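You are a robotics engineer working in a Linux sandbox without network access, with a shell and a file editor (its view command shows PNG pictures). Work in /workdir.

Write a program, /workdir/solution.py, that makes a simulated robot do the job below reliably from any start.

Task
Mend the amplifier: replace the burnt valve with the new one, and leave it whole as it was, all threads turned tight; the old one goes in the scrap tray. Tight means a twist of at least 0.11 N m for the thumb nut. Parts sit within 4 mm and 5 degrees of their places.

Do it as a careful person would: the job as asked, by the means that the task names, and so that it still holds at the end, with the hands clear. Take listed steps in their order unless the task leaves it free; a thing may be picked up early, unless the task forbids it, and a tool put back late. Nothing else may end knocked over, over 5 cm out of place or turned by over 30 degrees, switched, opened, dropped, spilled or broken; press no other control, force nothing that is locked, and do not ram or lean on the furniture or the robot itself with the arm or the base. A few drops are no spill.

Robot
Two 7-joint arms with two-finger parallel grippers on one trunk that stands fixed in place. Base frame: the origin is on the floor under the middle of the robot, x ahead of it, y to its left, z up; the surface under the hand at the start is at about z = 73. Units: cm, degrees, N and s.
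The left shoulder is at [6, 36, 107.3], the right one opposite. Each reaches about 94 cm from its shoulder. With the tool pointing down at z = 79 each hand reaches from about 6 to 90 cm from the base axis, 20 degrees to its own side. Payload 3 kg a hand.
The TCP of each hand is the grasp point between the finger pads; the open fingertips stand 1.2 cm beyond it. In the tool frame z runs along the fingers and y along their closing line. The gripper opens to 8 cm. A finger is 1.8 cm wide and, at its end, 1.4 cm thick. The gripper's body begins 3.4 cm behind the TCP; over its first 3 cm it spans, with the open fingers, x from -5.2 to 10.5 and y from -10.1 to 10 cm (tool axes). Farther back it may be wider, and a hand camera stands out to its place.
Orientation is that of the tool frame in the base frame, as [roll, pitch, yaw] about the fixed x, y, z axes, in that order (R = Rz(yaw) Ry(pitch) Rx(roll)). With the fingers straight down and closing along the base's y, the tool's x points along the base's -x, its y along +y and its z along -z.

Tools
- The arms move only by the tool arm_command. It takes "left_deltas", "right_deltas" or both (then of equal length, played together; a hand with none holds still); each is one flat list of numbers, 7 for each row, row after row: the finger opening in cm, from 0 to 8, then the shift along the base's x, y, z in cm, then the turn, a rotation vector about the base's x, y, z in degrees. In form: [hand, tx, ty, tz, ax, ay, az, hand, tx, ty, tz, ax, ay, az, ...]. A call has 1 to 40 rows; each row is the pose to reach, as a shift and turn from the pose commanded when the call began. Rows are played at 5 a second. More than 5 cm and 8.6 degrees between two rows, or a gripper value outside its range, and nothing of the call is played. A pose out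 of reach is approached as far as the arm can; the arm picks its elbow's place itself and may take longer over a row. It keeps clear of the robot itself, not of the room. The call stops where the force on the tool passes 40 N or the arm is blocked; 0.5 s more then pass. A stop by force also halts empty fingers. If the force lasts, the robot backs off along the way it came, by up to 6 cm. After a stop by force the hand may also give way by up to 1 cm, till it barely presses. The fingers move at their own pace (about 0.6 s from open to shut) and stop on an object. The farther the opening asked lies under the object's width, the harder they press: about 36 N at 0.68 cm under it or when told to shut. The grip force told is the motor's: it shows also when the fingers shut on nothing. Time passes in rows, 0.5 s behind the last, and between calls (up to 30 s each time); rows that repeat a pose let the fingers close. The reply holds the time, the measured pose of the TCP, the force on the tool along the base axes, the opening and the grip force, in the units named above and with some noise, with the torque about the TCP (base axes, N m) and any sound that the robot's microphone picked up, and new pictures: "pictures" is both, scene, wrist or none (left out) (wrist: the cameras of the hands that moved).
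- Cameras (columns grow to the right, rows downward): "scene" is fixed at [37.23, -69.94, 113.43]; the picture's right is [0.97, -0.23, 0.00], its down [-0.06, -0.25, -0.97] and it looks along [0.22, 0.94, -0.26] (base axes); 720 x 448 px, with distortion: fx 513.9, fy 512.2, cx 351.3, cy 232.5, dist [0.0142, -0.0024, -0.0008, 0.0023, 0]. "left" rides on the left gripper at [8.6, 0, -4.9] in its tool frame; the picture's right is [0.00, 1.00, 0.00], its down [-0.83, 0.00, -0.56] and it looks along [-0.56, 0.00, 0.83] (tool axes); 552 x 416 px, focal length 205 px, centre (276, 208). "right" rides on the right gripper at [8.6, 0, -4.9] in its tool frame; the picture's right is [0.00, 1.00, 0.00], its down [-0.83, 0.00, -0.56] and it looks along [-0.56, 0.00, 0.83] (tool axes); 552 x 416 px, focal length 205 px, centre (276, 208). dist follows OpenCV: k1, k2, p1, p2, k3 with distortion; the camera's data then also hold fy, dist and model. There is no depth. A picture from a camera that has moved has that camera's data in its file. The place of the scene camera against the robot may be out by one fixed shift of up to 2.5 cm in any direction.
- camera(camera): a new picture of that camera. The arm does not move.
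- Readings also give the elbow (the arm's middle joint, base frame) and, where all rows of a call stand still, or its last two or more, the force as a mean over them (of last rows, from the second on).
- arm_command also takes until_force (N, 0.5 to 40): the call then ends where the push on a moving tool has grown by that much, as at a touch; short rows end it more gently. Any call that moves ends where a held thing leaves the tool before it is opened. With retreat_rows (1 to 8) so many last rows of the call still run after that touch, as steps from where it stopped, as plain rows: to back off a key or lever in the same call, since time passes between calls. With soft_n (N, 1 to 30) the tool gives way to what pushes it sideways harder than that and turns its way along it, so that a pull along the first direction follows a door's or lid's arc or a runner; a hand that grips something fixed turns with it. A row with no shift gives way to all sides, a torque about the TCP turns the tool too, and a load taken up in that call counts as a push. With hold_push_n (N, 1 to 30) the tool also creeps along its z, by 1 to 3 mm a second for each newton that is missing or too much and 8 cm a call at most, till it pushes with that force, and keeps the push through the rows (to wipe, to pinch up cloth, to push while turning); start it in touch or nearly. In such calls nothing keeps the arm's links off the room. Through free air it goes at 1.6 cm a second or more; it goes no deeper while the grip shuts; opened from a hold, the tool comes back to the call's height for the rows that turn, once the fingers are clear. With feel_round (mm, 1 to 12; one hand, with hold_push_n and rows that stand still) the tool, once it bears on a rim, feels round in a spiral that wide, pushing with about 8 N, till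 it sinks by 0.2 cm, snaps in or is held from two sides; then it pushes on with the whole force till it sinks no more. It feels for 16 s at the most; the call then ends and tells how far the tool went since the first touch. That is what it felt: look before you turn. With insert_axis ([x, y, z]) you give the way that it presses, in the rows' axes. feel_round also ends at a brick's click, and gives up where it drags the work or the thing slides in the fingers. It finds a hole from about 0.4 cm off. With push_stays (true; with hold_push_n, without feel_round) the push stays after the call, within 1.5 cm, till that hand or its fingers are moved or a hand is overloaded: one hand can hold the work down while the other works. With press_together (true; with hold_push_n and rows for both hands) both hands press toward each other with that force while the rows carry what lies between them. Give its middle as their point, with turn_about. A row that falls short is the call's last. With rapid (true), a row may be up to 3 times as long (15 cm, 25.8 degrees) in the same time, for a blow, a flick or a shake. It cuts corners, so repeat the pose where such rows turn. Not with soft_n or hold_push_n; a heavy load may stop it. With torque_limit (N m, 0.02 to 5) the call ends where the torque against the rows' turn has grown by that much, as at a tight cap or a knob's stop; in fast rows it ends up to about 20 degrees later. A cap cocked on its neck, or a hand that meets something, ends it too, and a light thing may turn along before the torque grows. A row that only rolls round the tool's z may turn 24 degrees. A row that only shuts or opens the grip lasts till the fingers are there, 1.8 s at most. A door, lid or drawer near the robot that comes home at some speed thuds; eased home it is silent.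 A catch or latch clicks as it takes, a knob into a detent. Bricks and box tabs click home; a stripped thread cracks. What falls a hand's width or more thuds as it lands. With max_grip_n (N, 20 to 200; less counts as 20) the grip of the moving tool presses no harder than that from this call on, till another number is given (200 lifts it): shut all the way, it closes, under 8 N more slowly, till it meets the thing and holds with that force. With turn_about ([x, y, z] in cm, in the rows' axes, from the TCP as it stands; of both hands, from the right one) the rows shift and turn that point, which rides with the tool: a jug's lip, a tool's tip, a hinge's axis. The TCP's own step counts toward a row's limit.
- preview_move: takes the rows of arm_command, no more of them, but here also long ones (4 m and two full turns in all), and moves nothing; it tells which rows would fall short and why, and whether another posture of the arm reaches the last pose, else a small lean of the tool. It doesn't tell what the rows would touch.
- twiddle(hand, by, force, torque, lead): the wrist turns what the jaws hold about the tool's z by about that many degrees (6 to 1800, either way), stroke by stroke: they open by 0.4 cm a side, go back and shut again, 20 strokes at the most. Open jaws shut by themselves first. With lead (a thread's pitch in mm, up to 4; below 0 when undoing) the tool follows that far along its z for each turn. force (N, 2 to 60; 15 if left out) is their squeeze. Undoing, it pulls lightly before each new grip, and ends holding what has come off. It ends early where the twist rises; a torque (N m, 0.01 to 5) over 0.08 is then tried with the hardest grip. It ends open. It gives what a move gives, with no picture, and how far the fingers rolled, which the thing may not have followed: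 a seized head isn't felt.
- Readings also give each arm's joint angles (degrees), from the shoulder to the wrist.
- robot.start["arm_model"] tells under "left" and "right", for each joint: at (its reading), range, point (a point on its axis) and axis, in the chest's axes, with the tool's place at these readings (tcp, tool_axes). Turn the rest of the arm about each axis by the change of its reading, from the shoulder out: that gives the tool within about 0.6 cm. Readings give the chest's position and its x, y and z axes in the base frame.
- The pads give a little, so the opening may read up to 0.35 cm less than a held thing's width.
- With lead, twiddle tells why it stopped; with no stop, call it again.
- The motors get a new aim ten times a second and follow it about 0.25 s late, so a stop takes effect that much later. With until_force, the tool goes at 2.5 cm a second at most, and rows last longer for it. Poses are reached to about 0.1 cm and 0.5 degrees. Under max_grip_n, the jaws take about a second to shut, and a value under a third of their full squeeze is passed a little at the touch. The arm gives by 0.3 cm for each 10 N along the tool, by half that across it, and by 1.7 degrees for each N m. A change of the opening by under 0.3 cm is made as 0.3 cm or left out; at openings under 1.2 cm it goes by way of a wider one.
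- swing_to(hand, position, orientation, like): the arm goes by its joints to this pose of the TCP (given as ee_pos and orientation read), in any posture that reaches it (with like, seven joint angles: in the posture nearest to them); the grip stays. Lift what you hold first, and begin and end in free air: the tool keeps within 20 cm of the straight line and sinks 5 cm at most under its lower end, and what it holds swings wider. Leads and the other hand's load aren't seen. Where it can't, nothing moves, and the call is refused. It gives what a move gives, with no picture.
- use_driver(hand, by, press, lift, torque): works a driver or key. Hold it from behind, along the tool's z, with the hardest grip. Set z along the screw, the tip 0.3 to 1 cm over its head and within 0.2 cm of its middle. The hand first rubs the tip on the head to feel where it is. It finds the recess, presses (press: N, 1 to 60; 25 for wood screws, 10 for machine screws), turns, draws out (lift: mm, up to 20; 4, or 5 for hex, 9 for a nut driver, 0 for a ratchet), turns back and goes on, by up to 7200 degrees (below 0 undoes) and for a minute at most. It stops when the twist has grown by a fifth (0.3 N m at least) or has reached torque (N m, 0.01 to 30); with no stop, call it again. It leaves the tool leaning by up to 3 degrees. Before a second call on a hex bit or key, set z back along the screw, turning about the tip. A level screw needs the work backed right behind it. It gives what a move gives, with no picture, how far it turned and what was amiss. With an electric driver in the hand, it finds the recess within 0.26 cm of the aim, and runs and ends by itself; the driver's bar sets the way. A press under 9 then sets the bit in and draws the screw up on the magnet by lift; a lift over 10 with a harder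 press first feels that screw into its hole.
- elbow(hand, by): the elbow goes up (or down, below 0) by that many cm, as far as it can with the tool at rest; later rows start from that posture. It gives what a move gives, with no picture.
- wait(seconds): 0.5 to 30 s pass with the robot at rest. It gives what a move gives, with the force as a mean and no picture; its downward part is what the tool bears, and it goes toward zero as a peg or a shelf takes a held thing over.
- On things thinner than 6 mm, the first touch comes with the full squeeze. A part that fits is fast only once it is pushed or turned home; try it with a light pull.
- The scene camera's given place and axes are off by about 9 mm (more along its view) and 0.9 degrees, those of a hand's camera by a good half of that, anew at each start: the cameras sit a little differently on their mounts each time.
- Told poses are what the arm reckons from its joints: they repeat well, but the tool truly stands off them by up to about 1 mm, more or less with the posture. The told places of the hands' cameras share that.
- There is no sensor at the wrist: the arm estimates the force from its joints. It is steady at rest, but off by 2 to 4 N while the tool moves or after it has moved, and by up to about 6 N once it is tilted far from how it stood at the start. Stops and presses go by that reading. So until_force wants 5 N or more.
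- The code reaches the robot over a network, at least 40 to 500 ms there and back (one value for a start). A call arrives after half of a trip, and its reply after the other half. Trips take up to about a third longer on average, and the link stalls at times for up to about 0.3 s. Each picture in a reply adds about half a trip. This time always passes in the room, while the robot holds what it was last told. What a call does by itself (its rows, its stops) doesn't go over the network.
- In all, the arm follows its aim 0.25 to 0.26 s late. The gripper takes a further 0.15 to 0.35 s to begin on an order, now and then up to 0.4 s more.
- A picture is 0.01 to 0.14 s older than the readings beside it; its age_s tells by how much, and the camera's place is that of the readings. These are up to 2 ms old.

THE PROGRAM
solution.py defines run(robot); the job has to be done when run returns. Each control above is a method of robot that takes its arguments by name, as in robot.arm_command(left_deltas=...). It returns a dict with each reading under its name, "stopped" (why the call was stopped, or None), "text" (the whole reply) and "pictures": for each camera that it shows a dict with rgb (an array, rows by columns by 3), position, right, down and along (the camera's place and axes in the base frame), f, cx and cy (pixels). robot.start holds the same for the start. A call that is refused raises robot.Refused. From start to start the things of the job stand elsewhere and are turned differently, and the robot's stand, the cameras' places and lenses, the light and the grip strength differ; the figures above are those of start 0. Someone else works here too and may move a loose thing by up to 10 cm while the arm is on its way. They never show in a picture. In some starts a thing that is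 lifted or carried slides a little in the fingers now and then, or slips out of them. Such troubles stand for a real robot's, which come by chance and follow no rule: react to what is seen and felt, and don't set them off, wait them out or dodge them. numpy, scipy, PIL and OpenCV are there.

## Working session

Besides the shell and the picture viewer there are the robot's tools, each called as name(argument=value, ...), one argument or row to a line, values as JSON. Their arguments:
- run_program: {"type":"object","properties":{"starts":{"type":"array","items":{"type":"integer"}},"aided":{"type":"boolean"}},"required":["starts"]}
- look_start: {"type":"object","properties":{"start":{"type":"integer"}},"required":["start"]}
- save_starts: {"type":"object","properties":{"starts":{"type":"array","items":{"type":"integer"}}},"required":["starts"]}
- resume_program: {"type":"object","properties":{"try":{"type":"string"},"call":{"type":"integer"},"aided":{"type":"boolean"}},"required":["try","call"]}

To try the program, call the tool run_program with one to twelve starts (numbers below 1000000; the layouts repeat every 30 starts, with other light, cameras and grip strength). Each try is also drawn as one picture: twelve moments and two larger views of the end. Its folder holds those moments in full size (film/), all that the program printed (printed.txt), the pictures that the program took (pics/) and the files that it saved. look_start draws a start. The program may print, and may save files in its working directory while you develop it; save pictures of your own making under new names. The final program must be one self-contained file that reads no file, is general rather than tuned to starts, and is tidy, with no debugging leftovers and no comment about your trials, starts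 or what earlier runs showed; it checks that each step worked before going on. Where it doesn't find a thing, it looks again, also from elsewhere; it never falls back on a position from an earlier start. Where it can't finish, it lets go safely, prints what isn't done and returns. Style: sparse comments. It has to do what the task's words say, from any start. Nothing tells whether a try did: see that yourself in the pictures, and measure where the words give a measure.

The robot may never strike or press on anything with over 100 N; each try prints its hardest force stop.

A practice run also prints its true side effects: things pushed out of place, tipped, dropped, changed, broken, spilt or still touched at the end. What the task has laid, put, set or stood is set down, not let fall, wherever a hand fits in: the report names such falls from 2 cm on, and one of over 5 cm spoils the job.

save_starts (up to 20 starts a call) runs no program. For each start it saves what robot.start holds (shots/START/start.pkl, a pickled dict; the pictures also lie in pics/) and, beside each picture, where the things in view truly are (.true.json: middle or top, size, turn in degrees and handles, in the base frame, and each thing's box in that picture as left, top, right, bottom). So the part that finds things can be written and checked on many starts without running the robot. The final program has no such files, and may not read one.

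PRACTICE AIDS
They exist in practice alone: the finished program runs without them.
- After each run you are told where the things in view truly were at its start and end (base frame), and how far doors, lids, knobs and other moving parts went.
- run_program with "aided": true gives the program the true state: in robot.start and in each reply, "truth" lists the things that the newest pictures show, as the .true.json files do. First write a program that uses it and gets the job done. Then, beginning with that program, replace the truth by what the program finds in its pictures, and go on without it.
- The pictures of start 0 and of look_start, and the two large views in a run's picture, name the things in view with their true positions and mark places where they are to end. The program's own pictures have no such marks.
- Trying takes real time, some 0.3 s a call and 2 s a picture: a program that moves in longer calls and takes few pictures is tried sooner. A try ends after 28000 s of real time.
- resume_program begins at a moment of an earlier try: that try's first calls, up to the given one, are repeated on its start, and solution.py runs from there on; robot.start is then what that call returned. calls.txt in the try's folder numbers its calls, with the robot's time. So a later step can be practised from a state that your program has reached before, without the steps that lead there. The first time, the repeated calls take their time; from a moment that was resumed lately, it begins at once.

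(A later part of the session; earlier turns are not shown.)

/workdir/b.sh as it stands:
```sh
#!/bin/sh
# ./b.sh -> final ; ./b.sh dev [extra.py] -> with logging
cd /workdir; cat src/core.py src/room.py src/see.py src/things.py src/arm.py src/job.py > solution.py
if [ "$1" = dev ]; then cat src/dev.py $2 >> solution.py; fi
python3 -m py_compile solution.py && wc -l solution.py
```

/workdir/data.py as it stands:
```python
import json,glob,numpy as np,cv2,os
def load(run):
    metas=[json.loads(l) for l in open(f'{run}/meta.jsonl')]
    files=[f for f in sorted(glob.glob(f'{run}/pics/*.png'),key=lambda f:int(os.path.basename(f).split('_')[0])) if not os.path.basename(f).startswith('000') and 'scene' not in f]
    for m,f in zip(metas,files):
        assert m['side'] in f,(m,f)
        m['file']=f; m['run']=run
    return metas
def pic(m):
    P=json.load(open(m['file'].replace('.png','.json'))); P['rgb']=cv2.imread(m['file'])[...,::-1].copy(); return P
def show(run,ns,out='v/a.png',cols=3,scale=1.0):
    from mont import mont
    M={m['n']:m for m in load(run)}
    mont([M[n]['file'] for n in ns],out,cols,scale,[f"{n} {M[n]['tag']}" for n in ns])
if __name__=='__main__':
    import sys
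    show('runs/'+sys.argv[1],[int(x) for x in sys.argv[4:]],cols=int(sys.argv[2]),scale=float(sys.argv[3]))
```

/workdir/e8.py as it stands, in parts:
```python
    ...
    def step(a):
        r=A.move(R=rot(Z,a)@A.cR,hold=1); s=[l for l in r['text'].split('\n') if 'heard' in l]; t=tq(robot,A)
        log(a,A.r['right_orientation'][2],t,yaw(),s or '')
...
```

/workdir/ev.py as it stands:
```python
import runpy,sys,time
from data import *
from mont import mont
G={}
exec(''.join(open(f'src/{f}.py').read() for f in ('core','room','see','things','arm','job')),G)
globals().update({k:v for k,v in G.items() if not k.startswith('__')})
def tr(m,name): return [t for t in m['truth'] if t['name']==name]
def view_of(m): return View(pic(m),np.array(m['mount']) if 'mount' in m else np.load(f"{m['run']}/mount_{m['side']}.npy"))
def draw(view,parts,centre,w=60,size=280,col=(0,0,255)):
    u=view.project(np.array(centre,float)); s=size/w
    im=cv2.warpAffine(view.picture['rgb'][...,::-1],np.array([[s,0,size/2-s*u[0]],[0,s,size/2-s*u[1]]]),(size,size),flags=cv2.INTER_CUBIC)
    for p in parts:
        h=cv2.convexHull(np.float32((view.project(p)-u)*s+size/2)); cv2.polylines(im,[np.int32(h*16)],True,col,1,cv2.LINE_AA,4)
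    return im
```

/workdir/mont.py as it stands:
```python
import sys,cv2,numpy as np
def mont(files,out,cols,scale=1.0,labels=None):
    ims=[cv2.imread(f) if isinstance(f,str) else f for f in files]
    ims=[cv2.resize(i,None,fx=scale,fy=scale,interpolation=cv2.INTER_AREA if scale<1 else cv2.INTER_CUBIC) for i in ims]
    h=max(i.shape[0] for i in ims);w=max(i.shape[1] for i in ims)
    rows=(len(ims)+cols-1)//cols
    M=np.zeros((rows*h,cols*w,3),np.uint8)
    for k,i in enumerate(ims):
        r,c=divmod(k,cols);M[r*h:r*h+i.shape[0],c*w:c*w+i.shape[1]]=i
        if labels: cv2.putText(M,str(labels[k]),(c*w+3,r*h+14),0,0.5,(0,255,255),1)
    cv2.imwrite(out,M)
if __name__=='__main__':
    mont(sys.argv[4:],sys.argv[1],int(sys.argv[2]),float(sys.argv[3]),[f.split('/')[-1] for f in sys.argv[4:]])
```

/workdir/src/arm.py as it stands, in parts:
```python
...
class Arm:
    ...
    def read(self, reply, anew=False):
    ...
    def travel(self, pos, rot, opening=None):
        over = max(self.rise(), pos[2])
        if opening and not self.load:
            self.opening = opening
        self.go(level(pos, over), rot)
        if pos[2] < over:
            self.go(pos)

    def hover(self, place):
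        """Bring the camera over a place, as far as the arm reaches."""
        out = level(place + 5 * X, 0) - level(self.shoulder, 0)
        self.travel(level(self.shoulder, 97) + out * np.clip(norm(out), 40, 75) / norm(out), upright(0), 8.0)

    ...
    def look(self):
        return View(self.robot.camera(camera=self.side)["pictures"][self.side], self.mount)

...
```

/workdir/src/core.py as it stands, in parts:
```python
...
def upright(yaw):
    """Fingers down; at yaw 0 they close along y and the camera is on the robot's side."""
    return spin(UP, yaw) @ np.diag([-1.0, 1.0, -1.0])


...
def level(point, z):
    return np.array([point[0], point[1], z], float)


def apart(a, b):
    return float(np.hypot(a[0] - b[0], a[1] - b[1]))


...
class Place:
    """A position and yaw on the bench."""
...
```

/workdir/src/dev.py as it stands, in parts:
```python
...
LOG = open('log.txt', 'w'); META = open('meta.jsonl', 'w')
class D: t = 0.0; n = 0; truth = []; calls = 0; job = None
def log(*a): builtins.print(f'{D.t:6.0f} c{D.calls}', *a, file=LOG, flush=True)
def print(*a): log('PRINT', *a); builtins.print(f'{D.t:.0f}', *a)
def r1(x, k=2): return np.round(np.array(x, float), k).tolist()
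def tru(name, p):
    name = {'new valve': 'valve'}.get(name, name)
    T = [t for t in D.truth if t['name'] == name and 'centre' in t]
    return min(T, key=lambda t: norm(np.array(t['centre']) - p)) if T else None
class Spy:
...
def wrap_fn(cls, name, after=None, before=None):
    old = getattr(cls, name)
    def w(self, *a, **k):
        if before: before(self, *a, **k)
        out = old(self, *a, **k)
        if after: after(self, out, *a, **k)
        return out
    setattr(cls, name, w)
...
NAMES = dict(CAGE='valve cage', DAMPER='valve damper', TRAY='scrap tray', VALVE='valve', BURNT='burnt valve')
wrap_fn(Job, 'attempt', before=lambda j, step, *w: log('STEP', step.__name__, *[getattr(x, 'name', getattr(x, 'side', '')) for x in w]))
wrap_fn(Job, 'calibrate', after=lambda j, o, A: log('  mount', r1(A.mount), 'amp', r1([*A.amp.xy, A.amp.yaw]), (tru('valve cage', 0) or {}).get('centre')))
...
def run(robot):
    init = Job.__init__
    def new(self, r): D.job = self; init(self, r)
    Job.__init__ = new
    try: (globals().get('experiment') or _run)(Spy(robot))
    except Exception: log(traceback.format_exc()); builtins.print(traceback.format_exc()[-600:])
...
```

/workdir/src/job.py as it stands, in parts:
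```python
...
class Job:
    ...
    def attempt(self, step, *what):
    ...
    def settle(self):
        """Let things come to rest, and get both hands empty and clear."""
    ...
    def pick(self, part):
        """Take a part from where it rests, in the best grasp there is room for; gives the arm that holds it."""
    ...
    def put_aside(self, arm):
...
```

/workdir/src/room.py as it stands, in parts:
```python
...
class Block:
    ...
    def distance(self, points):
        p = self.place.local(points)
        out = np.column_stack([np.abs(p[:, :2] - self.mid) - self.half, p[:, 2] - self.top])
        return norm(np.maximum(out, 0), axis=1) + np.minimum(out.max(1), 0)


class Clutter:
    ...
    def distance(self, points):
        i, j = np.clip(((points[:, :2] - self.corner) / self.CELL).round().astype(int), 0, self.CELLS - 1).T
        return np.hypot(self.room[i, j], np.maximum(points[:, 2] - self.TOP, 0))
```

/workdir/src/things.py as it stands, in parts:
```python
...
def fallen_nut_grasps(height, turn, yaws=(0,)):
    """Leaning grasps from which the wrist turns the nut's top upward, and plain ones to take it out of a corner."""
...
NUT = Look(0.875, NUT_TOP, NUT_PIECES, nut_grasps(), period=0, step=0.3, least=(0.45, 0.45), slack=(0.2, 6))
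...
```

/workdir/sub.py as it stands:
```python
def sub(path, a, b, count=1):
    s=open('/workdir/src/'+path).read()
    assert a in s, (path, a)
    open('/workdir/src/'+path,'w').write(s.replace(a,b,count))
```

run_program(
  starts=[0,1,2,3],
  aided=true,
)

```text
start 0: the program ran to its end; ended at 423 s after 154 calls; force stops 0; side effects: none; picture: runs/016_start0/film.png
truly, at the start (base frame, cm): valve cage middle [58.6, 9.0, 85.5], turned -90.0 degrees; valve middle [58.6, 10.2, 83.3], turned -90.0 degrees; valve middle [45.6, -5.2, 74.5], turned 46.0 degrees; thumb nut middle [55.8, 17.8, 89.5], turned -90.0 degrees; thumb nut middle [61.4, 17.8, 89.5], turned -90.0 degrees; thumb nut middle [55.8, 0.2, 89.5], turned -90.0 degrees; thumb nut middle [61.4, 0.2, 89.5], turned -90.0 degrees; burnt valve middle [58.6, 4.4, 83.3], turned -90.0 degrees; scrap top [68.3, -14.0, 73.4], turned -90.0 degrees; scrap tray middle [68.3, -14.0, 74.6], turned -90.0 degrees; valve holder middle [55.3, -12.5, 73.9], turned -90.0 degrees; tailpiece middle [71.3, -28.0, 73.7], turned -93.0 degrees; covered pickup middle [56.8, -27.3, 74.2], turned -94.0 degrees; valve amp middle [61.1, 9.0, 81.4], turned -90.0 degrees; guitar bridge middle [70.8, -34.5, 73.6], turned -86.0 degrees; open-coil pickup middle [56.8, -34.5, 74.2], turned -87.0 degrees
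truly, at the end (base frame, cm): valve cage middle [58.5, 9.0, 85.5], turned -90.0 degrees; valve middle [58.6, 10.2, 83.3], turned -90.0 degrees; valve middle [45.6, -5.2, 74.5], turned 46.0 degrees; thumb nut middle [42.5, 22.7, 73.6], turned 164.0 degrees; thumb nut middle [42.6, 28.2, 73.6], turned 144.0 degrees; thumb nut middle [40.9, 1.4, 73.6], turned 143.0 degrees; thumb nut middle [42.4, 7.1, 73.6], turned 119.0 degrees; burnt valve middle [58.5, 4.4, 83.3], turned -90.0 degrees; scrap top [68.3, -14.0, 73.4], turned -90.0 degrees; valve amp middle [61.1, 9.0, 81.4], turned -90.0 degrees; leaflet middle [90.7, 19.7, 86.3], turned -82.0 degrees; valve holder middle [55.3, -12.5, 73.9], turned -90.0 degrees; scrap tray middle [68.3, -14.0, 74.6], turned -90.0 degrees; open-coil pickup middle [56.8, -34.5, 74.2], turned -87.0 degrees; covered pickup middle [56.8, -27.3, 74.2], turned -94.0 degrees; guitar body middle [65.7, -63.0, 77.0], turned -90.0 degrees
^^^^^^
  File "solution.py", line 984, in take_off
    self.put_aside(self.unscrew(part) if part.fitted and part in self.nuts else self.pick(part))
                                                                                ~~~~~~~~~^^^^^^
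  File "solution.py", line 883, in pick
    grasp = max(seen.look.grasps, key=merit)
  File "solution.py", line 880, in merit
    room = clearance(obstacles, carry(pose, hand(grasp.opening)))
  File "solution.py", line 127, in clearance
    return min(obstacle.distance(points).min() for obstacle in obstacles)
ValueError: min() iterable argument is empty

start 1: the program ran to its end; ended at 299 s after 140 calls; force stops 0; side effects: none; picture: runs/016_start1/film.png
truly, at the start (base frame, cm): valve cage middle [63.6, 19.0, 85.5], turned -90.0 degrees; valve middle [63.6, 20.2, 83.3], turned -90.0 degrees; valve middle [47.7, -4.8, 74.6], turned 177.0 degrees; thumb nut middle [60.8, 27.8, 89.5], turned -90.0 degrees; thumb nut middle [66.4, 27.8, 89.5], turned -90.0 degrees; thumb nut middle [60.8, 10.2, 89.5], turned -90.0 degrees; thumb nut middle [66.4, 10.2, 89.5], turned -90.0 degrees; burnt valve middle [63.6, 14.4, 83.3], turned -90.0 degrees; scrap top [73.3, -4.0, 73.4], turned -90.0 degrees; valve holder middle [60.3, -2.5, 73.9], turned -90.0 degrees
truly, at the end (base frame, cm): 
209 Setback: the thumb nut slipped out of the fingers
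224 Setback: the thumb nut is no longer where it was seen
240 Setback: the thumb nut is no longer where it was seen
256 Setback: the thumb nut is no longer where it was seen
272 Setback: the thumb nut is no longer where it was seen
287 Setback: the thumb nut is no longer where it was seen
299 Not done: take a thumb nut off; take a thumb nut off; take a thumb nut off; take the cage off; take the damper off; put the burnt valve in the scrap tray; plug the new valve in; put the damper back; put the cage back; turn a thumb nut tight; turn a thumb nut tight; turn a thumb nut tight; turn a thumb nut tight

start 2: the program ran to its end; ended at 439 s after 156 calls; force stops 0; side effects: none; picture: runs/016_start2/film.png
truly, at the start (base frame, cm): valve cage middle [58.6, 9.0, 85.5], turned -90.0 degrees; valve middle [58.6, 10.2, 83.3], turned -90.0 degrees; valve middle [44.1, -7.9, 74.5], turned 129.0 degrees; thumb nut middle [55.8, 17.8, 89.5], turned -90.0 degrees; thumb nut middle [61.4, 17.8, 89.5], turned -90.0 degrees; thumb nut middle [55.8, 0.2, 89.5], turned -90.0 degrees; thumb nut middle [61.4, 0.2, 89.5], turned -90.0 degrees; burnt valve middle [58.6, 4.4, 83.3], turned -90.0 degrees; scrap top [68.3, -14.0, 73.4], turned -90.0 degrees; valve amp middle [61.2, 9.0, 81.4], turned -90.0 degrees; covered pickup middle [56.8, -27.3, 74.2], turned -94.0 degrees
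truly, at the end (base frame, cm): valve cage middle [58.6, 9.0, 85.5], turned -90.0 degrees; valve middle [58.6, 10.2, 83.3], turned -90.0 degrees; valve middle [44.1, -7.9, 74.5], turned 129.0 degrees; thumb nut middle [42.6, 1.7, 73.6], turned 105.0 degrees; thumb nut middle [42.6, 7.3, 73.6], turned 110.0 degrees; burnt valve middle [58.6, 4.4, 83.3], turned -90.0 degrees; scrap top [68.3, -14.0, 73.4], turned -90.0 degrees; valve amp middle [61.1, 9.0, 81.4], turned -90.0 degrees; leaflet middle [88.2, 19.3, 86.3], turned -91.0 degrees; valve holder middle [55.3, -12.5, 73.9], turned -90.0 degrees; scrap tray middle [68.3, -14.0, 74.6], turned -90.0 degrees; open-coil pickup middle [56.8, -34.5, 74.2], turned -87.0 degrees; covered pickup middle [56.8, -27.3, 74.2], turned -94.0 degrees; guitar body middle [65.7, -63.0, 77.0], turned -90.0 degrees; tailpiece middle [71.3, -28.0, 73.7], turned -93.0 degrees; guitar bridge middle [70.8, -34.5, 73.6], turned -86.0 degrees
truly, parts that move: brown parts box right side turns from 90 (shut) to 0 (open) degrees: 0 at the start, 0 to 0 on the way, 0 at the end
^^^^^^
  File "solution.py", line 984, in take_off
    self.put_aside(self.unscrew(part) if part.fitted and part in self.nuts else self.pick(part))
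                                                                                ~~~~~~~~~^^^^^^
  File "solution.py", line 883, in pick
    grasp = max(seen.look.grasps, key=merit)
  File "solution.py", line 880, in merit
    room = clearance(obstacles, carry(pose, hand(grasp.opening)))
  File "solution.py", line 127, in clearance
    return min(obstacle.distance(points).min() for obstacle in obstacles)
ValueError: min() iterable argument is empty

start 3: the program ran to its end; ended at 434 s after 156 calls; force stops 0; side effects: none; picture: runs/016_start3/film.png
truly, at the start (base frame, cm): valve cage middle [58.6, 9.0, 85.5], turned -90.0 degrees; valve middle [58.6, 10.2, 83.3], turned -90.0 degrees; valve middle [38.2, -0.2, 74.5], turned 176.0 degrees; thumb nut middle [55.8, 17.8, 89.5], turned -90.0 degrees; thumb nut middle [61.4, 17.8, 89.5], turned -90.0 degrees; thumb nut middle [55.8, 0.2, 89.5], turned -90.0 degrees; thumb nut middle [61.4, 0.2, 89.5], turned -90.0 degrees; burnt valve middle [58.6, 4.4, 83.3], turned -90.0 degrees; scrap top [68.3, -14.0, 73.4], turned -90.0 degrees; covered pickup middle [56.8, -27.3, 74.2], turned -94.0 degrees; valve holder middle [55.3, -12.5, 73.9], turned -90.0 degrees; scrap tray middle [68.3, -14.0, 74.6], turned -90.0 degrees; open-coil pickup middle [56.8, -34.5, 74.2], turned -87.0 degrees; tailpiece middle [71.3, -28.0, 73.7], turned -93.0 degrees; valve amp middle [61.1, 9.0, 81.4], turned -90.0 degrees; guitar bridge middle [70.8, -34.5, 73.6], turned -86.0 degrees
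truly, at the end (base frame, cm): valve cage middle [58.5, 9.0, 85.5], turned -90.0 degrees; valve middle [58.5, 10.2, 83.3], turned -90.0 degrees; valve middle [38.2, -0.2, 74.5], turned 176.0 degrees; thumb nut middle [42.5, 22.8, 73.6], turned 151.0 degrees; thumb nut middle [42.6, 28.5, 73.6], turned 154.0 degrees; thumb nut middle [43.9, 1.6, 73.6], turned 106.0 degrees; thumb nut middle [42.8, 7.3, 73.6], turned 110.0 degrees; burnt valve middle [58.5, 4.4, 83.3], turned -90.0 degrees; scrap top [68.3, -14.0, 73.4], turned -90.0 degrees; valve amp middle [61.1, 9.0, 81.4], turned -90.0 degrees; leaflet middle [90.0, 2.3, 86.3], turned -84.0 degrees; valve holder middle [55.3, -12.5, 73.9], turned -90.0 degrees; scrap tray middle [68.3, -14.0, 74.6], turned -90.0 degrees; open-coil pickup middle [56.8, -34.5, 74.2], turned -87.0 degrees; covered pickup middle [56.8, -27.3, 74.2], turned -94.0 degrees; guitar body middle [65.7, -63.0, 77.0], turned -90.0 degrees
^^^^^^
  File "solution.py", line 984, in take_off
    self.put_aside(self.unscrew(part) if part.fitted and part in self.nuts else self.pick(part))
                                                                                ~~~~~~~~~^^^^^^
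  File "solution.py", line 883, in pick
    grasp = max(seen.look.grasps, key=merit)
  File "solution.py", line 880, in merit
    room = clearance(obstacles, carry(pose, hand(grasp.opening)))
  File "solution.py", line 127, in clearance
    return min(obstacle.distance(points).min() for obstacle in obstacles)
ValueError: min() iterable argument is empty
```

```bash
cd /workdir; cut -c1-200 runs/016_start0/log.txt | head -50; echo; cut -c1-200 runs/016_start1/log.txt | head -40
```

```text
     0 c0 STEP w left
     0 c0   #0 rough_amp [-2.21, 3.01] 0.6 alike 0.91
    15 c13   mount [0.51, -0.43, -0.43, -0.25, -0.54, -0.54] amp [58.6, 8.9, -0.02] [58.6, 9.0, 85.5]
    15 c13 STEP w right
    32 c26   mount [0.47, -0.41, -0.03, 0.57, 0.31, 0.49] amp [58.57, 8.93, 0.14] [58.6, 9.0, 85.5]
    32 c26 STEP take_off thumb nut
    37 c28   #13 check_amp [-0.1, 0.03] -0.3 alike 0.79
   109 c44   grip right thumb nut 1.91 [61.27, 0.22, 90.9] handy
   110 c46   #15 hold  pose [0.0, 0.0, 0.54] 0.0 now ([0.14, 0.08, 0.54], 1.0) | true [0.11, -0.03, 0.72] tilt 0
   110 c47   #16 hold  pose [0.0, 0.0, 0.54] 0.0 now ([0.13, 0.08, 0.56], 1.3) | true [0.11, -0.03, 0.82] tilt 0
   117 c50   #17 berth [42.6, 7.1] 0.0
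   124 c53    stop right [42.61, 7.14, 74.39] the force on the tool changed by as much as was asked; the commanded p
   127 c55 STEP take_off thumb nut
   130 c58   #18 check_amp [-0.04, -0.14] 0.1 alike 0.79
   202 c75   grip right thumb nut 1.91 [55.62, 0.18, 90.85] handy
   204 c77   #20 hold  pose [0.0, 0.0, 0.54] 0.0 now ([0.08, 0.05, 0.6], 2.0) | true [0.03, -0.03, 0.86] tilt 0
   204 c78   #21 hold  pose [0.0, 0.0, 0.54] 0.0 now ([0.12, 0.06, 0.59], 1.8) | true [0.03, -0.03, 0.86] tilt 0
   210 c81   #22 berth [41.1, 1.5] 45.0
   218 c84    stop right [41.04, 1.51, 74.44] the force on the tool changed by as much as was asked; the commanded p
   221 c86 STEP take_off thumb nut
   229 c90   #23 check_amp [-0.07, -0.04] 0.1 alike 0.77
   303 c106   grip left thumb nut 1.89 [61.38, 17.76, 90.82] handy
   304 c108   #25 hold  pose [0.0, 0.0, 0.54] 0.0 now ([-0.0, -0.06, 0.6], 1.2) | true [-0.02, 0.04, 0.76] tilt 1
   304 c109   #26 hold  pose [0.0, 0.0, 0.54] 0.0 now ([-0.0, -0.05, 0.62], 1.2) | true [-0.02, 0.04, 0.76] tilt 1
   309 c112   #27 berth [42.6, 28.3] -45.0
   316 c115    stop left [42.67, 28.21, 74.45] the force on the tool changed by as much as was asked; the commanded p
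   319 c117 STEP take_off thumb nut
   323 c120   #28 check_amp [-0.02, 0.11] 0.1 alike 0.77
   397 c136   grip left thumb nut 1.89 [55.78, 17.83, 90.8] handy
   399 c138   #30 hold  pose [0.0, 0.0, 0.54] 0.0 now ([0.06, -0.04, 0.58], 2.2) | true [0.08, -0.0, 0.79] tilt 1
   399 c139   #31 hold  pose [0.0, 0.0, 0.54] 0.0 now ([0.08, -0.04, 0.57], 2.2) | true [0.08, -0.0, 0.79] tilt 1
   403 c142   #32 berth [42.6, 22.7] -45.0
   410 c145    stop left [42.55, 22.69, 74.41] the force on the tool changed by as much as was asked; the commanded p
   413 c147 STEP take_off valve cage
   418 c150   #33 check_amp [0.02, -0.1] -0.6 alike 0.74
   420 c152   #34 berth [57.6, 37.9] -90.0
   423 c154   #35 find left CAGE [58.51, 8.88, 88.9] yaw -90.3 share 0.67 | err [0.01, -0.12] z 85.5 yaw -90.0 tilt 0
   423 c154 Traceback (most recent call last):
  File "solution.py", line 1309, in run
    try: (globals().get('experiment') or _run)(Spy(robot))
         ~~~~~~~~~~~~~~~~~~~~~~~~~~~~~~~~~~~~~^^^^^^^^^^^^
  File "solution.py", line 1224, in run
    while steps and job.attempt(*steps[0][1:]):
                    ~~~~~~~~~~~^^^^^^^^^^^^^^^
  File "solution.py", line 1272, in w
    out = old(self, *a, **k)
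  File "solution.py", line 730, in attempt
    step(*what)
    ~~~~^^^^^^^
  File "solution.py", line 984, in take_off

     0 c0 STEP w left
     0 c0   #0 rough_amp [1.98, 14.21] 0.6 alike 0.89
    15 c13   mount [0.03, 0.08, -0.53, -0.25, -0.01, -0.25] amp [63.63, 18.91, 0.03] [63.6, 19.0, 85.5]
    15 c13 STEP w right
    32 c26   mount [0.12, -0.07, 0.28, 0.23, -0.03, 0.56] amp [63.51, 18.89, 0.21] [63.6, 19.0, 85.5]
    32 c26 STEP take_off thumb nut
    38 c28   #13 check_amp [-0.11, -0.02] 0.3 alike 0.77
   108 c44   grip right thumb nut 1.85 [66.23, 10.18, 90.84] handy
   110 c46   #15 hold  pose [0.0, 0.0, 0.54] 0.0 now ([0.18, 0.09, 0.47], 2.7) | true [0.19, -0.07, 0.73] tilt 0
   110 c47   #16 hold  pose [0.0, 0.0, 0.54] 0.0 now ([0.13, 0.1, 0.51], 3.0) | true [0.19, -0.07, 0.83] tilt 0
   116 c50   #17 berth [47.5, 17.1] 0.0
   123 c53    stop right [47.55, 17.07, 74.44] the force on the tool changed by as much as was asked; the commanded p
   126 c55 STEP take_off thumb nut
   130 c58   #18 check_amp [-0.06, 0.0] 0.8 alike 0.76
   200 c74   grip right thumb nut 1.85 [60.59, 10.17, 90.84] handy
   202 c76   #20 hold  pose [0.0, 0.0, 0.54] 0.0 now ([0.12, 0.11, 0.45], 1.6) | true [0.19, -0.06, 0.75] tilt 0
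   202 c77   #21 hold  pose [0.0, 0.0, 0.54] 0.0 now ([0.12, 0.11, 0.45], 1.4) | true [0.19, -0.06, 0.75] tilt 0
   209 c79    ['heard: thud']
   209 c79    stop right [52.49, 11.48, 96.93] the held thing left the tool; the commanded pose is now the measured o
   209 c79 PRINT Setback: the thumb nut slipped out of the fingers
   219 c86   #23 find right NUT [56.27, -9.17, 73.88] yaw 0.0 share 1.00
   223 c89   #24 again NUT [56.39, -9.11, 73.88] yaw 0.0 share 0.46
   224 c91   #25 again none
   224 c91 PRINT Setback: the thumb nut is no longer where it was seen
   234 c97   #26 find right NUT [56.28, -9.17, 73.88] yaw 0.0 share 1.00
   238 c100   #27 again NUT [56.37, -9.09, 73.88] yaw 0.0 share 0.50
   240 c102   #28 again none
   240 c102 PRINT Setback: the thumb nut is no longer where it was seen
   250 c108   #29 find right NUT [56.29, -9.18, 73.88] yaw 0.0 share 1.00
   254 c111   #30 again NUT [56.37, -9.11, 73.88] yaw 0.0 share 0.49
   256 c113   #31 again none
   256 c113 PRINT Setback: the thumb nut is no longer where it was seen
   266 c119   #32 find right NUT [56.29, -9.16, 73.88] yaw 0.0 share 1.00
   270 c122   #33 again NUT [56.37, -9.09, 73.88] yaw 0.0 share 0.51
   272 c124   #34 again none
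   272 c124 PRINT Setback: the thumb nut is no longer where it was seen
   282 c130   #35 find right NUT [56.28, -9.15, 73.88] yaw 0.0 share 1.00
   286 c133   #36 again NUT [56.17, -9.41, 73.88] yaw 0.0 share 0.77
   287 c135   #37 again none
   287 c135 PRINT Setback: the thumb nut is no longer where it was seen
```

```bash
cd /workdir && python3 data.py 016_start1 3 0.9 23 24 25 && python3 - <<'EOF'
from ev import *
M={m['n']:m for m in load('runs/016_start1')}
print([(t['name'],t.get('centre'),t.get('tilt')) for t in M[23]['truth']])
ims=[draw(view_of(M[n]),[],[56.3,-9.15,73.8],205*4/np.linalg.norm(view_of(M[n]).origin-[56.3,-9.15,73.8]),370) for n in (23,24,25,36)]
a=cv2.imread('v/a.png'); mont(ims,'v/b.png',4); b=cv2.imread('v/b.png'); mont([a,b],'v/a.png',1)
EOF
```

```text
[]
```

View /workdir/v/a.png

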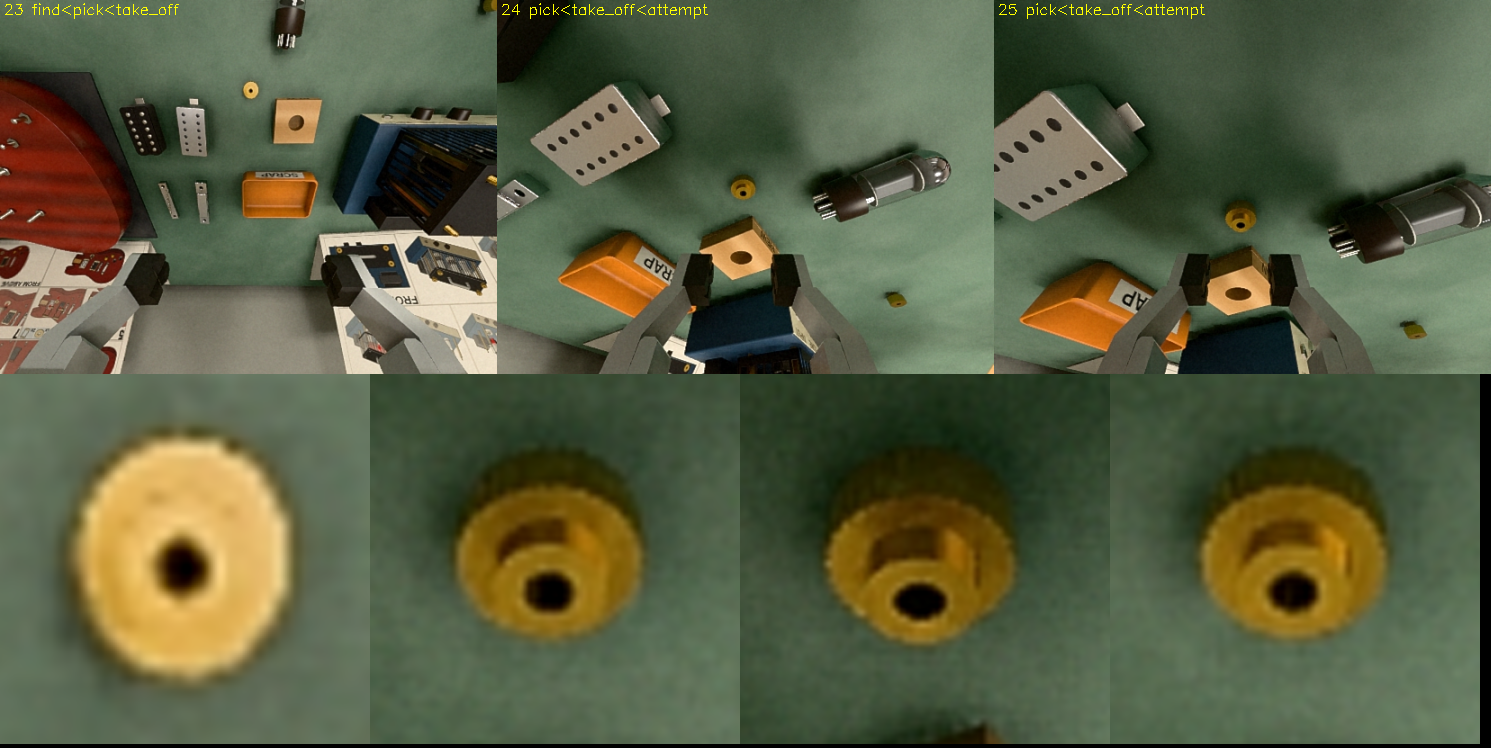

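```bash
cd /workdir && python3 - <<'EOF'
from sub import sub
sub('room.py','return min(obstacle.distance(points).min() for obstacle in obstacles)','return min((obstacle.distance(points).min() for obstacle in obstacles), default=np.inf)')
sub('dev.py',"wrap_fn(Job, 'attempt', before=lambda j, step, *w: log('STEP', step.__name__, *[getattr(x, 'name', getattr(x, 'side', '')) for x in w]))",
'''def parts(j): return j.nuts + [j.cage, j.damper, j.burnt, j.valve, j.tray]
def pl(p): return p and [*map(float, p.xy), p.yaw]
def state(j):
    S = dict(call=D.calls, step=D.step, socket=j.socket, arms=[[A.mount.tolist(), pl(A.amp), A.opening] for A in (j.left, j.right)],
             parts=[[p.fitted, None if p.near is None else list(map(float, p.near)), pl(p.berth), float(p.yaw)] for p in parts(j)])
    with open('state.jsonl', 'a') as f: f.write(json.dumps(S) + '\\n')
def restore(j, S):
    P = lambda x: x and Place(x, x[2])
    j.socket = S['socket']; D.step = S['step'] - 1
    for A, (m, a, o) in zip((j.left, j.right), S['arms']): A.mount, A.amp, A.opening = np.array(m), P(a), o
    for p, (f, n, b, y) in zip(parts(j), S['parts']): p.fitted, p.near, p.berth, p.yaw = f, n and np.array(n), P(b), y
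    steps = j.steps()[S['step']:]; j.steps = lambda: steps
def at_step(j, step, *w):
    D.step += 1; log('STEP', D.step, *[getattr(x, 'name', getattr(x, 'side', '')) for x in w]); state(j)
wrap_fn(Job, 'attempt', before=at_step)
wrap_fn(Job, 'settle', after=lambda j, o: state(j))''')
sub('dev.py','job = None','job = None; step = -1')
sub('dev.py','def new(self, r): D.job = self; init(self, r)','''def new(self, r):
        D.job = self; init(self, r)
        if 'STATE' in globals(): restore(self, STATE)''')
EOF
cat > rs.py <<'EOF'
# python3 rs.py RUN CALL [extra.py] -> builds dev solution resuming from the logged state at that call
import sys,json,os
S=[s for s in map(json.loads,open(f'runs/{sys.argv[1]}/state.jsonl')) if s['call']==int(sys.argv[2])][-1]
open('v/state.py','w').write('\nSTATE = '+repr(S)+'\n'+(open(sys.argv[3]).read() if len(sys.argv)>3 else ''))
os.system('./b.sh dev v/state.py')
EOF
cat > x1.py <<'EOF'

def experiment(robot):
    j = Job(robot); A = j.right; j.left.amp = None
    j.attempt(j.calibrate, A); j.left.amp = A.amp
    k = int(abs(A.mount[0]) * 1000) % 2
    for nut, turn in ((j.nuts[3], 73), (j.nuts[2], 45)):
        nut.yaws = (0, 45, -45, 90, -90, 135, -135, 180)
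        if not j.attempt(j.take_off, nut): continue
        keep = list(NUT.grasps); NUT.grasps[:] = [g for g in fallen_nut_grasps(0.875, turn, range(0, 360, 30)) if g.tip and (g.tip > 0) == k]
        try:
            j.pick(nut); log('picked', A.pos, A.load.grasp.tip, r1(A.rot[:, 2])); j.put_aside(A); log('laid', nut.berth.yaw, r1(A.rot[:, 2]), r1(A.rot[:, 1]))
        except Setback as e: log('EXP', e); j.settle()
        NUT.grasps[:] = keep
        A.look(); A.hover(nut.near); A.look(); t = tru('thumb nut', nut.near); log('now', t)
        p = np.array(t['centre']) if t else nut.near
        for yaw in (0, 60, -60):
            try: A.travel(level(p, 81.4 if yaw == 0 else 84), upright(yaw), 3.0); A.look()
            except Setback as e: log('EXP', e)
        A.hover(p + [8, 14, 0]); A.look()
EOF
./b.sh dev x1.py
```

```text
1347 solution.py
```

run_program(
  starts=[4,5,6,7],
  aided=true,
)

```text
start 4: the program ran to its end; ended at 343 s after 151 calls; force stops 0; side effects: none; picture: runs/017_start4/film.png
truly, at the start (base frame, cm): valve cage middle [58.6, 9.0, 85.5], turned -90.0 degrees; valve middle [58.6, 10.2, 83.3], turned -90.0 degrees; valve middle [38.7, -13.5, 74.6], turned -3.0 degrees; thumb nut middle [55.8, 17.8, 89.5], turned -90.0 degrees; thumb nut middle [61.4, 17.8, 89.5], turned -90.0 degrees; thumb nut middle [55.8, 0.2, 89.5], turned -90.0 degrees; thumb nut middle [61.4, 0.2, 89.5], turned -90.0 degrees; burnt valve middle [58.6, 4.4, 83.3], turned -90.0 degrees; scrap top [68.3, -14.0, 73.4], turned -90.0 degrees; valve holder middle [55.3, -12.5, 73.9], turned -90.0 degrees; covered pickup middle [56.8, -27.3, 74.2], turned -94.0 degrees; scrap tray middle [68.3, -14.0, 74.6], turned -90.0 degrees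; tailpiece middle [71.3, -28.0, 73.7], turned -93.0 degrees; open-coil pickup middle [56.8, -34.5, 74.2], turned -87.0 degrees; guitar bridge middle [70.8, -34.5, 73.6], turned -86.0 degrees
truly, at the end (base frame, cm): valve cage middle [58.5, 9.0, 85.5], turned -90.0 degrees; valve middle [58.6, 10.2, 83.3], turned -90.0 degrees; valve middle [38.7, -13.5, 74.6], turned -3.0 degrees; thumb nut middle [55.8, 17.8, 89.5], turned -90.0 degrees; thumb nut middle [61.4, 17.8, 89.5], turned -90.0 degrees; thumb nut middle [42.5, 1.6, 73.8], turned -103.0 degrees; thumb nut middle [43.6, 7.3, 73.6], turned -157.0 degrees; burnt valve middle [58.5, 4.4, 83.3], turned -90.0 degrees; valve amp middle [61.1, 9.0, 81.4], turned -90.0 degrees; saddle box middle [52.1, 55.0, 73.8], turned -94.0 degrees; valve holder middle [55.3, -12.5, 73.9], turned -90.0 degrees; jack box middle [59.7, 54.8, 73.9], turned -87.0 degrees; pick tin middle [52.3, 64.5, 73.8], turned -85.0 degrees; scrap tray middle [68.3, -14.0, 74.6], turned -90.0 degrees; leaflet middle [89.8, -1.1, 86.3], turned -97.0 degrees; pin box middle [59.9, 64.2, 73.8], turned -96.0 degrees

start 5: the program ran to its end; ended at 336 s after 152 calls; force stops 0; side effects: none; picture: runs/017_start5/film.png
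truly, at the start (base frame, cm): valve cage middle [58.6, 9.0, 85.5], turned -90.0 degrees; valve middle [58.6, 10.2, 83.3], turned -90.0 degrees; valve middle [47.3, -0.7, 74.5], turned 107.0 degrees; thumb nut middle [55.8, 17.8, 89.5], turned -90.0 degrees; thumb nut middle [61.4, 17.8, 89.5], turned -90.0 degrees; thumb nut middle [55.8, 0.2, 89.5], turned -90.0 degrees; thumb nut middle [61.4, 0.2, 89.5], turned -90.0 degrees; burnt valve middle [58.6, 4.4, 83.3], turned -90.0 degrees; scrap top [68.3, -14.0, 73.4], turned -90.0 degrees; covered pickup middle [56.8, -27.3, 74.2], turned -94.0 degrees; valve holder middle [55.3, -12.5, 73.9], turned -90.0 degrees; open-coil pickup middle [56.8, -34.5, 74.2], turned -87.0 degrees; scrap tray middle [68.3, -14.0, 74.6], turned -90.0 degrees; tailpiece middle [71.3, -28.0, 73.7], turned -93.0 degrees; guitar bridge middle [70.8, -34.5, 73.6], turned -86.0 degrees; valve amp middle [61.1, 9.0, 81.4], turned -90.0 degrees
truly, at the end (base frame, cm): valve cage middle [58.6, 9.0, 85.5], turned -90.0 degrees; valve middle [58.6, 10.2, 83.3], turned -90.0 degrees; valve middle [47.3, -0.7, 74.6], turned 107.0 degrees; thumb nut middle [55.8, 17.8, 89.5], turned -90.0 degrees; thumb nut middle [61.4, 17.8, 89.5], turned -90.0 degrees; thumb nut middle [44.0, 13.6, 73.8], turned -120.0 degrees; thumb nut middle [43.9, 7.2, 74.0], turned -118.0 degrees; burnt valve middle [58.6, 4.4, 83.3], turned -90.0 degrees; scrap top [68.3, -14.0, 73.4], turned -90.0 degrees; valve amp middle [61.1, 9.0, 81.4], turned -90.0 degrees; saddle box middle [52.1, 55.0, 73.8], turned -94.0 degrees; jack box middle [59.7, 54.8, 73.9], turned -87.0 degrees; pick tin middle [52.3, 64.5, 73.8], turned -85.0 degrees; leaflet middle [91.0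, 16.6, 86.3], turned -90.0 degrees; pin box middle [59.9, 64.2, 73.8], turned -96.0 degrees; valve holder middle [55.3, -12.5, 73.9], turned -90.0 degrees
truly, parts that move: brown parts box right side turns from 90 (shut) to 0 (open) degrees: 0 at the start, 0 to 0 on the way, 0 at the end

start 6: the program ran to its end; ended at 327 s after 153 calls; force stops 0; side effects: none; picture: runs/017_start6/film.png
truly, at the start (base frame, cm): valve cage middle [58.6, 19.0, 85.5], turned -90.0 degrees; valve middle [58.6, 20.2, 83.3], turned -90.0 degrees; valve middle [42.1, 7.0, 74.5], turned 56.0 degrees; thumb nut middle [55.8, 27.8, 89.5], turned -90.0 degrees; thumb nut middle [61.4, 27.8, 89.5], turned -90.0 degrees; thumb nut middle [55.8, 10.2, 89.5], turned -90.0 degrees; thumb nut middle [61.4, 10.2, 89.5], turned -90.0 degrees; burnt valve middle [58.6, 14.4, 83.3], turned -90.0 degrees; scrap top [68.3, -4.0, 73.4], turned -90.0 degrees; covered pickup middle [56.8, -17.3, 74.2], turned -94.0 degrees; scrap tray middle [68.3, -4.0, 74.6], turned -90.0 degrees; valve holder middle [55.3, -2.5, 73.9], turned -90.0 degrees; open-coil pickup middle [56.8, -24.5, 74.2], turned -87.0 degrees; tailpiece middle [71.3, -18.0, 73.7], turned -93.0 degrees; guitar bridge middle [70.8, -24.5, 73.6], turned -86.0 degrees; valve amp middle [61.1, 19.0, 81.4], turned -90.0 degrees
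truly, at the end (base frame, cm): valve cage middle [58.6, 19.0, 85.5], turned -90.0 degrees; valve middle [58.6, 20.2, 83.3], turned -90.0 degrees; valve middle [42.1, 7.0, 74.5], turned 56.0 degrees; thumb nut middle [55.8, 27.8, 89.5], turned -90.0 degrees; thumb nut middle [61.4, 27.8, 89.5], turned -90.0 degrees; thumb nut middle [44.9, 23.4, 73.6], turned -73.0 degrees; thumb nut middle [44.1, 17.4, 74.0], turned -120.0 degrees; burnt valve middle [58.6, 14.4, 83.3], turned -90.0 degrees; scrap top [68.3, -4.0, 73.4], turned -90.0 degrees; valve amp middle [61.1, 19.0, 81.4], turned -90.0 degrees; valve holder middle [55.3, -2.5, 73.9], turned -90.0 degrees; saddle box middle [52.1, 65.0, 73.8], turned -94.0 degrees; leaflet middle [86.2, 16.1, 86.3], turned -86.0 degrees; jack box middle [59.7, 64.8, 73.9], turned -87.0 degrees; scrap tray middle [68.3, -4.0, 74.6], turned -90.0 degrees

start 7: the program ran to its end; ended at 347 s after 141 calls; force stops 0; side effects: none; picture: runs/017_start7/film.png
truly, at the start (base frame, cm): valve cage middle [58.6, 9.0, 85.5], turned -90.0 degrees; valve middle [43.3, -17.5, 74.6], turned -167.0 degrees; thumb nut middle [55.8, 17.8, 89.5], turned -90.0 degrees; thumb nut middle [61.4, 17.8, 89.5], turned -90.0 degrees; thumb nut middle [55.8, 0.2, 89.5], turned -90.0 degrees; thumb nut middle [61.4, 0.2, 89.5], turned -90.0 degrees; burnt valve middle [58.6, 4.4, 83.3], turned -90.0 degrees; scrap top [68.3, -14.0, 73.4], turned -90.0 degrees; valve amp middle [61.1, 9.0, 81.4], turned -90.0 degrees; scrap tray middle [68.3, -14.0, 74.6], turned -90.0 degrees; valve holder middle [55.3, -12.5, 73.9], turned -90.0 degrees; covered pickup middle [56.8, -27.3, 74.2], turned -94.0 degrees; saddle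 box middle [52.1, 55.0, 73.8], turned -94.0 degrees; jack box middle [59.7, 54.8, 73.9], turned -87.0 degrees; tailpiece middle [71.3, -28.0, 73.7], turned -93.0 degrees
truly, at the end (base frame, cm): valve cage middle [58.6, 9.0, 85.5], turned -90.0 degrees; valve middle [58.6, 10.2, 83.3], turned -90.0 degrees; valve middle [43.3, -17.5, 74.6], turned -167.0 degrees; thumb nut middle [55.8, 17.8, 89.5], turned -90.0 degrees; thumb nut middle [61.4, 17.8, 89.5], turned -90.0 degrees; thumb nut middle [39.4, 1.6, 73.8], turned 56.0 degrees; thumb nut middle [42.6, 7.2, 73.6], turned 111.0 degrees; burnt valve middle [58.6, 4.4, 83.3], turned -90.0 degrees; scrap top [68.3, -14.0, 73.4], turned -90.0 degrees; valve amp middle [61.1, 9.0, 81.4], turned -90.0 degrees; saddle box middle [52.1, 55.0, 73.8], turned -94.0 degrees; valve holder middle [55.3, -12.5, 73.9], turned -90.0 degrees; jack box middle [59.7, 54.8, 73.9], turned -87.0 degrees; pick tin middle [52.3, 64.5, 73.8], turned -85.0 degrees; scrap tray middle [68.3, -14.0, 74.6], turned -90.0 degrees; pin box middle [59.9, 64.2, 73.8], turned -96.0 degrees
truly, parts that move: brown parts box right side turns from 90 (shut) to 0 (open) degrees: 0 at the start, 0 to 0 on the way, 0 at the end
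```

```bash
cd /workdir && for s in 4 5 6 7; do echo == $s; grep -E "picked|laid|now \{|EXP|PRINT|heard|again|stop" runs/017_start$s/log.txt | cut -c1-150; done
```

```text
== 4
   111 c40    stop right [42.65, 7.16, 74.39] the force on the tool changed by as much as was asked; the commanded p
   123 c48   #13 again NUT [42.53, 7.07, 73.88] yaw 0.0 share 0.95 | err [-0.07, -0.13] z 73.6 yaw 110.0 tilt 0
   124 c50   #14 again NUT [42.58, 7.07, 73.88] yaw 0.0 share 0.96 | err [-0.02, -0.13] z 73.6 yaw 110.0 tilt 0
   136 c56 picked [42.51  7.11 96.  ] 73 [0.21, 0.36, -0.91]
   151 c62    stop right [42.11, 8.06, 74.52] the force on the tool changed by as much as was asked; the commanded p
   154 c64 laid 90.0 [0.57, -0.3, -0.76] [-0.49, -0.87, -0.02]
   162 c68 now {'name': 'thumb nut', 'centre': [43.6, 7.3, 73.6], 'size': [2.0, 1.9, 1.3], 'yaw': -157.0, 'tilt': 0, 'foot_top_z': [73.0, 74.3]}
   273 c109    stop right [42.62, 1.6, 74.41] the force on the tool changed by as much as was asked; the commanded p
   284 c117   #30 again NUT [42.53, 1.48, 73.88] yaw 0.0 share 0.99 | err [0.03, -0.12] z 73.6 yaw 108.0 tilt 0
   286 c119   #31 again NUT [42.53, 1.5, 73.88] yaw 0.0 share 0.92 | err [0.03, -0.1] z 73.6 yaw 108.0 tilt 0
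   297 c125 picked [42.52  1.63 96.02] 45 [0.14, 0.23, -0.96]
   312 c131    stop right [42.01, 1.41, 74.51] the force on the tool changed by as much as was asked; the commanded p
   315 c133 laid 135.0 [0.48, 0.13, -0.87] [0.26, -0.97, -0.0]
   323 c137 now {'name': 'thumb nut', 'centre': [42.5, 1.6, 73.8], 'size': [2.0, 1.9, 1.3], 'yaw': -103.0, 'tilt': 53, 'foot_top_z': [72.4, 75.3]}
== 5
   114 c43    stop right [42.49, 7.22, 74.44] the force on the tool changed by as much as was asked; the commanded p
   126 c51   #14 again NUT [42.4, 7.19, 73.88] yaw 0.0 share 0.95 | err [-0.1, -0.01] z 73.6 yaw 116.0 tilt 0
   127 c53   #15 again NUT [42.39, 7.16, 73.88] yaw 0.0 share 0.90 | err [-0.11, -0.04] z 73.6 yaw 116.0 tilt 0
   137 c58 picked [42.37  7.19 96.05] 73 [0.21, 0.36, -0.91]
   150 c64    stop right [43.4, 7.59, 74.51] the force on the tool changed by as much as was asked; the commanded p
   154 c66 laid 90.0 [0.65, -0.37, -0.66] [-0.5, -0.87, -0.01]
   161 c70 now {'name': 'thumb nut', 'centre': [43.9, 7.2, 74.0], 'size': [2.0, 1.9, 1.3], 'yaw': -118.0, 'tilt': 90, 'foot_top_z': [72.6, 75.3]}
   270 c111    stop right [41.1, 1.61, 74.42] the force on the tool changed by as much as was asked; the commanded p
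   281 c119   #31 again NUT [41.0, 1.53, 73.88] yaw 0.0 share 0.94 | err [-0.1, -0.07] z 73.6 yaw 150.0 tilt 0
   283 c121   #32 again NUT [41.02, 1.49, 73.88] yaw 0.0 share 0.90 | err [-0.08, -0.11] z 73.6 yaw 150.0 tilt 0
   292 c126 picked [41.01  1.61 95.98] 45 [0.13, 0.23, -0.96]
   306 c132    stop right [43.59, 13.86, 74.5] the force on the tool changed by as much as was asked; the commanded p
   309 c134 laid 90.0 [0.43, -0.25, -0.87] [-0.5, -0.86, 0.0]
   317 c138 now {'name': 'thumb nut', 'centre': [44.0, 13.6, 73.8], 'size': [2.0, 1.9, 1.3], 'yaw': -120.0, 'tilt': 53, 'foot_top_z': [72.7, 75.0]}
== 6
   108 c41    stop right [42.66, 17.31, 74.34] the force on the tool changed by as much as was asked; the commanded p
   119 c49   #13 again NUT [42.74, 17.24, 73.88] yaw 0.0 share 0.95 | err [0.14, 0.04] z 73.6 yaw 106.0 tilt 0
   121 c51   #14 again NUT [42.76, 17.25, 73.88] yaw 0.0 share 0.95 | err [0.16, 0.05] z 73.6 yaw 106.0 tilt 0
   130 c57 picked [42.75 17.28 95.99] 73 [0.21, 0.36, -0.91]
   144 c63    stop right [43.52, 17.54, 74.48] the force on the tool changed by as much as was asked; the commanded p
   147 c65 laid 90.0 [0.65, -0.37, -0.67] [-0.5, -0.87, -0.0]
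   154 c69 now {'name': 'thumb nut', 'centre': [44.1, 17.4, 74.0], 'size': [2.0, 1.9, 1.3], 'yaw': -120.0, 'tilt': 90, 'foot_top_z': [72.6, 75.3]}
   263 c111    stop right [39.72, 14.63, 74.42] the force on the tool changed by as much as was asked; the commanded p
   275 c119   #30 again NUT [39.79, 14.53, 73.88] yaw 0.0 share 0.95 | err [0.09, -0.07] z 73.6 yaw -161.0 tilt 0
   276 c121   #31 again NUT [39.82, 14.56, 73.88] yaw 0.0 share 0.92 | err [0.12, -0.04] z 73.6 yaw -161.0 tilt 0
   286 c127 picked [39.9  14.63 95.99] 45 [0.13, 0.23, -0.96]
   299 c133    stop right [43.75, 23.94, 74.53] the force on the tool changed by as much as was asked; the commanded p
   302 c135 laid 90.0 [0.43, -0.24, -0.87] [-0.5, -0.87, -0.0]
   309 c139 now {'name': 'thumb nut', 'centre': [44.9, 23.4, 73.6], 'size': [2.0, 1.9, 1.3], 'yaw': -73.0, 'tilt': 0, 'foot_top_z': [73.0, 74.3]}
== 7
   118 c41    stop right [42.68, 7.32, 74.4] the force on the tool changed by as much as was asked; the commanded p
   133 c49   #13 again NUT [42.72, 7.27, 73.88] yaw 0.0 share 1.00 | err [0.12, 0.07] z 73.6 yaw 111.0 tilt 0
   135 c51   #14 again none
   135 c51 EXP the thumb nut is no longer where it was seen
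   151 c58 now {'name': 'thumb nut', 'centre': [42.6, 7.2, 73.6], 'size': [2.0, 1.9, 1.3], 'yaw': 111.0, 'tilt': 0, 'foot_top_z': [73.0, 74.3]}
   269 c100    stop right [42.73, 1.67, 74.41] the force on the tool changed by as much as was asked; the commanded p
   284 c108   #27 again NUT [42.74, 1.74, 73.88] yaw 0.0 share 0.91 | err [0.04, 0.04] z 73.6 yaw 107.0 tilt 0
   286 c110   #28 again NUT [42.76, 1.71, 73.88] yaw 0.0 share 0.83 | err [0.06, 0.01] z 73.6 yaw 107.0 tilt 0
   297 c115 picked [42.71  1.73 96.01] -45 [0.49, -0.0, -0.87]
   314 c121    stop right [40.03, 1.33, 74.46] the force on the tool changed by as much as was asked; the commanded p
   318 c123 laid -45.0 [-0.19, 0.18, -0.97] [-0.71, -0.7, 0.0]
   325 c127 now {'name': 'thumb nut', 'centre': [39.4, 1.6, 73.8], 'size': [2.0, 1.9, 1.3], 'yaw': 56.0, 'tilt': 53, 'foot_top_z': [72.4, 75.3]}
```

```bash
cd /workdir && cat > t14.py <<'EOF'
from ev import *
ims=[];lab=[]
for s in (4,5,6,7):
    for m in load(f'runs/017_start{s}'):
        T=[t for t in tr(m,'thumb nut') if t['centre'][2]<75 and (t['tilt']>20 or s==7 and m['n']==14)]
        if not T or not (m['tag'].startswith('exp') or m['n']==14): continue
        t=min(T,key=lambda t:apart(t['centre'],m['pos']))
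        if apart(t['centre'],m['pos'])>20 or (s in(5,6) and m['n']>30 and t['tilt']>80): continue
        v=view_of(m); c=np.array(t['centre']); w=205*4/np.linalg.norm(v.origin-c)
        a=draw(v,[],c,w,120); v.picture['rgb']=np.uint8(255*np.dstack([v.classes['brass'],v.classes['olive'],v.classes['other']]))
        ims.append(np.vstack([a,draw(v,[],c,w,120)])); lab.append(f"{s} #{m['n']} {t['tilt']}")
mont(ims,'v/a.png',12,1,lab)
EOF
python3 t14.py
```

```text
(no output)
```

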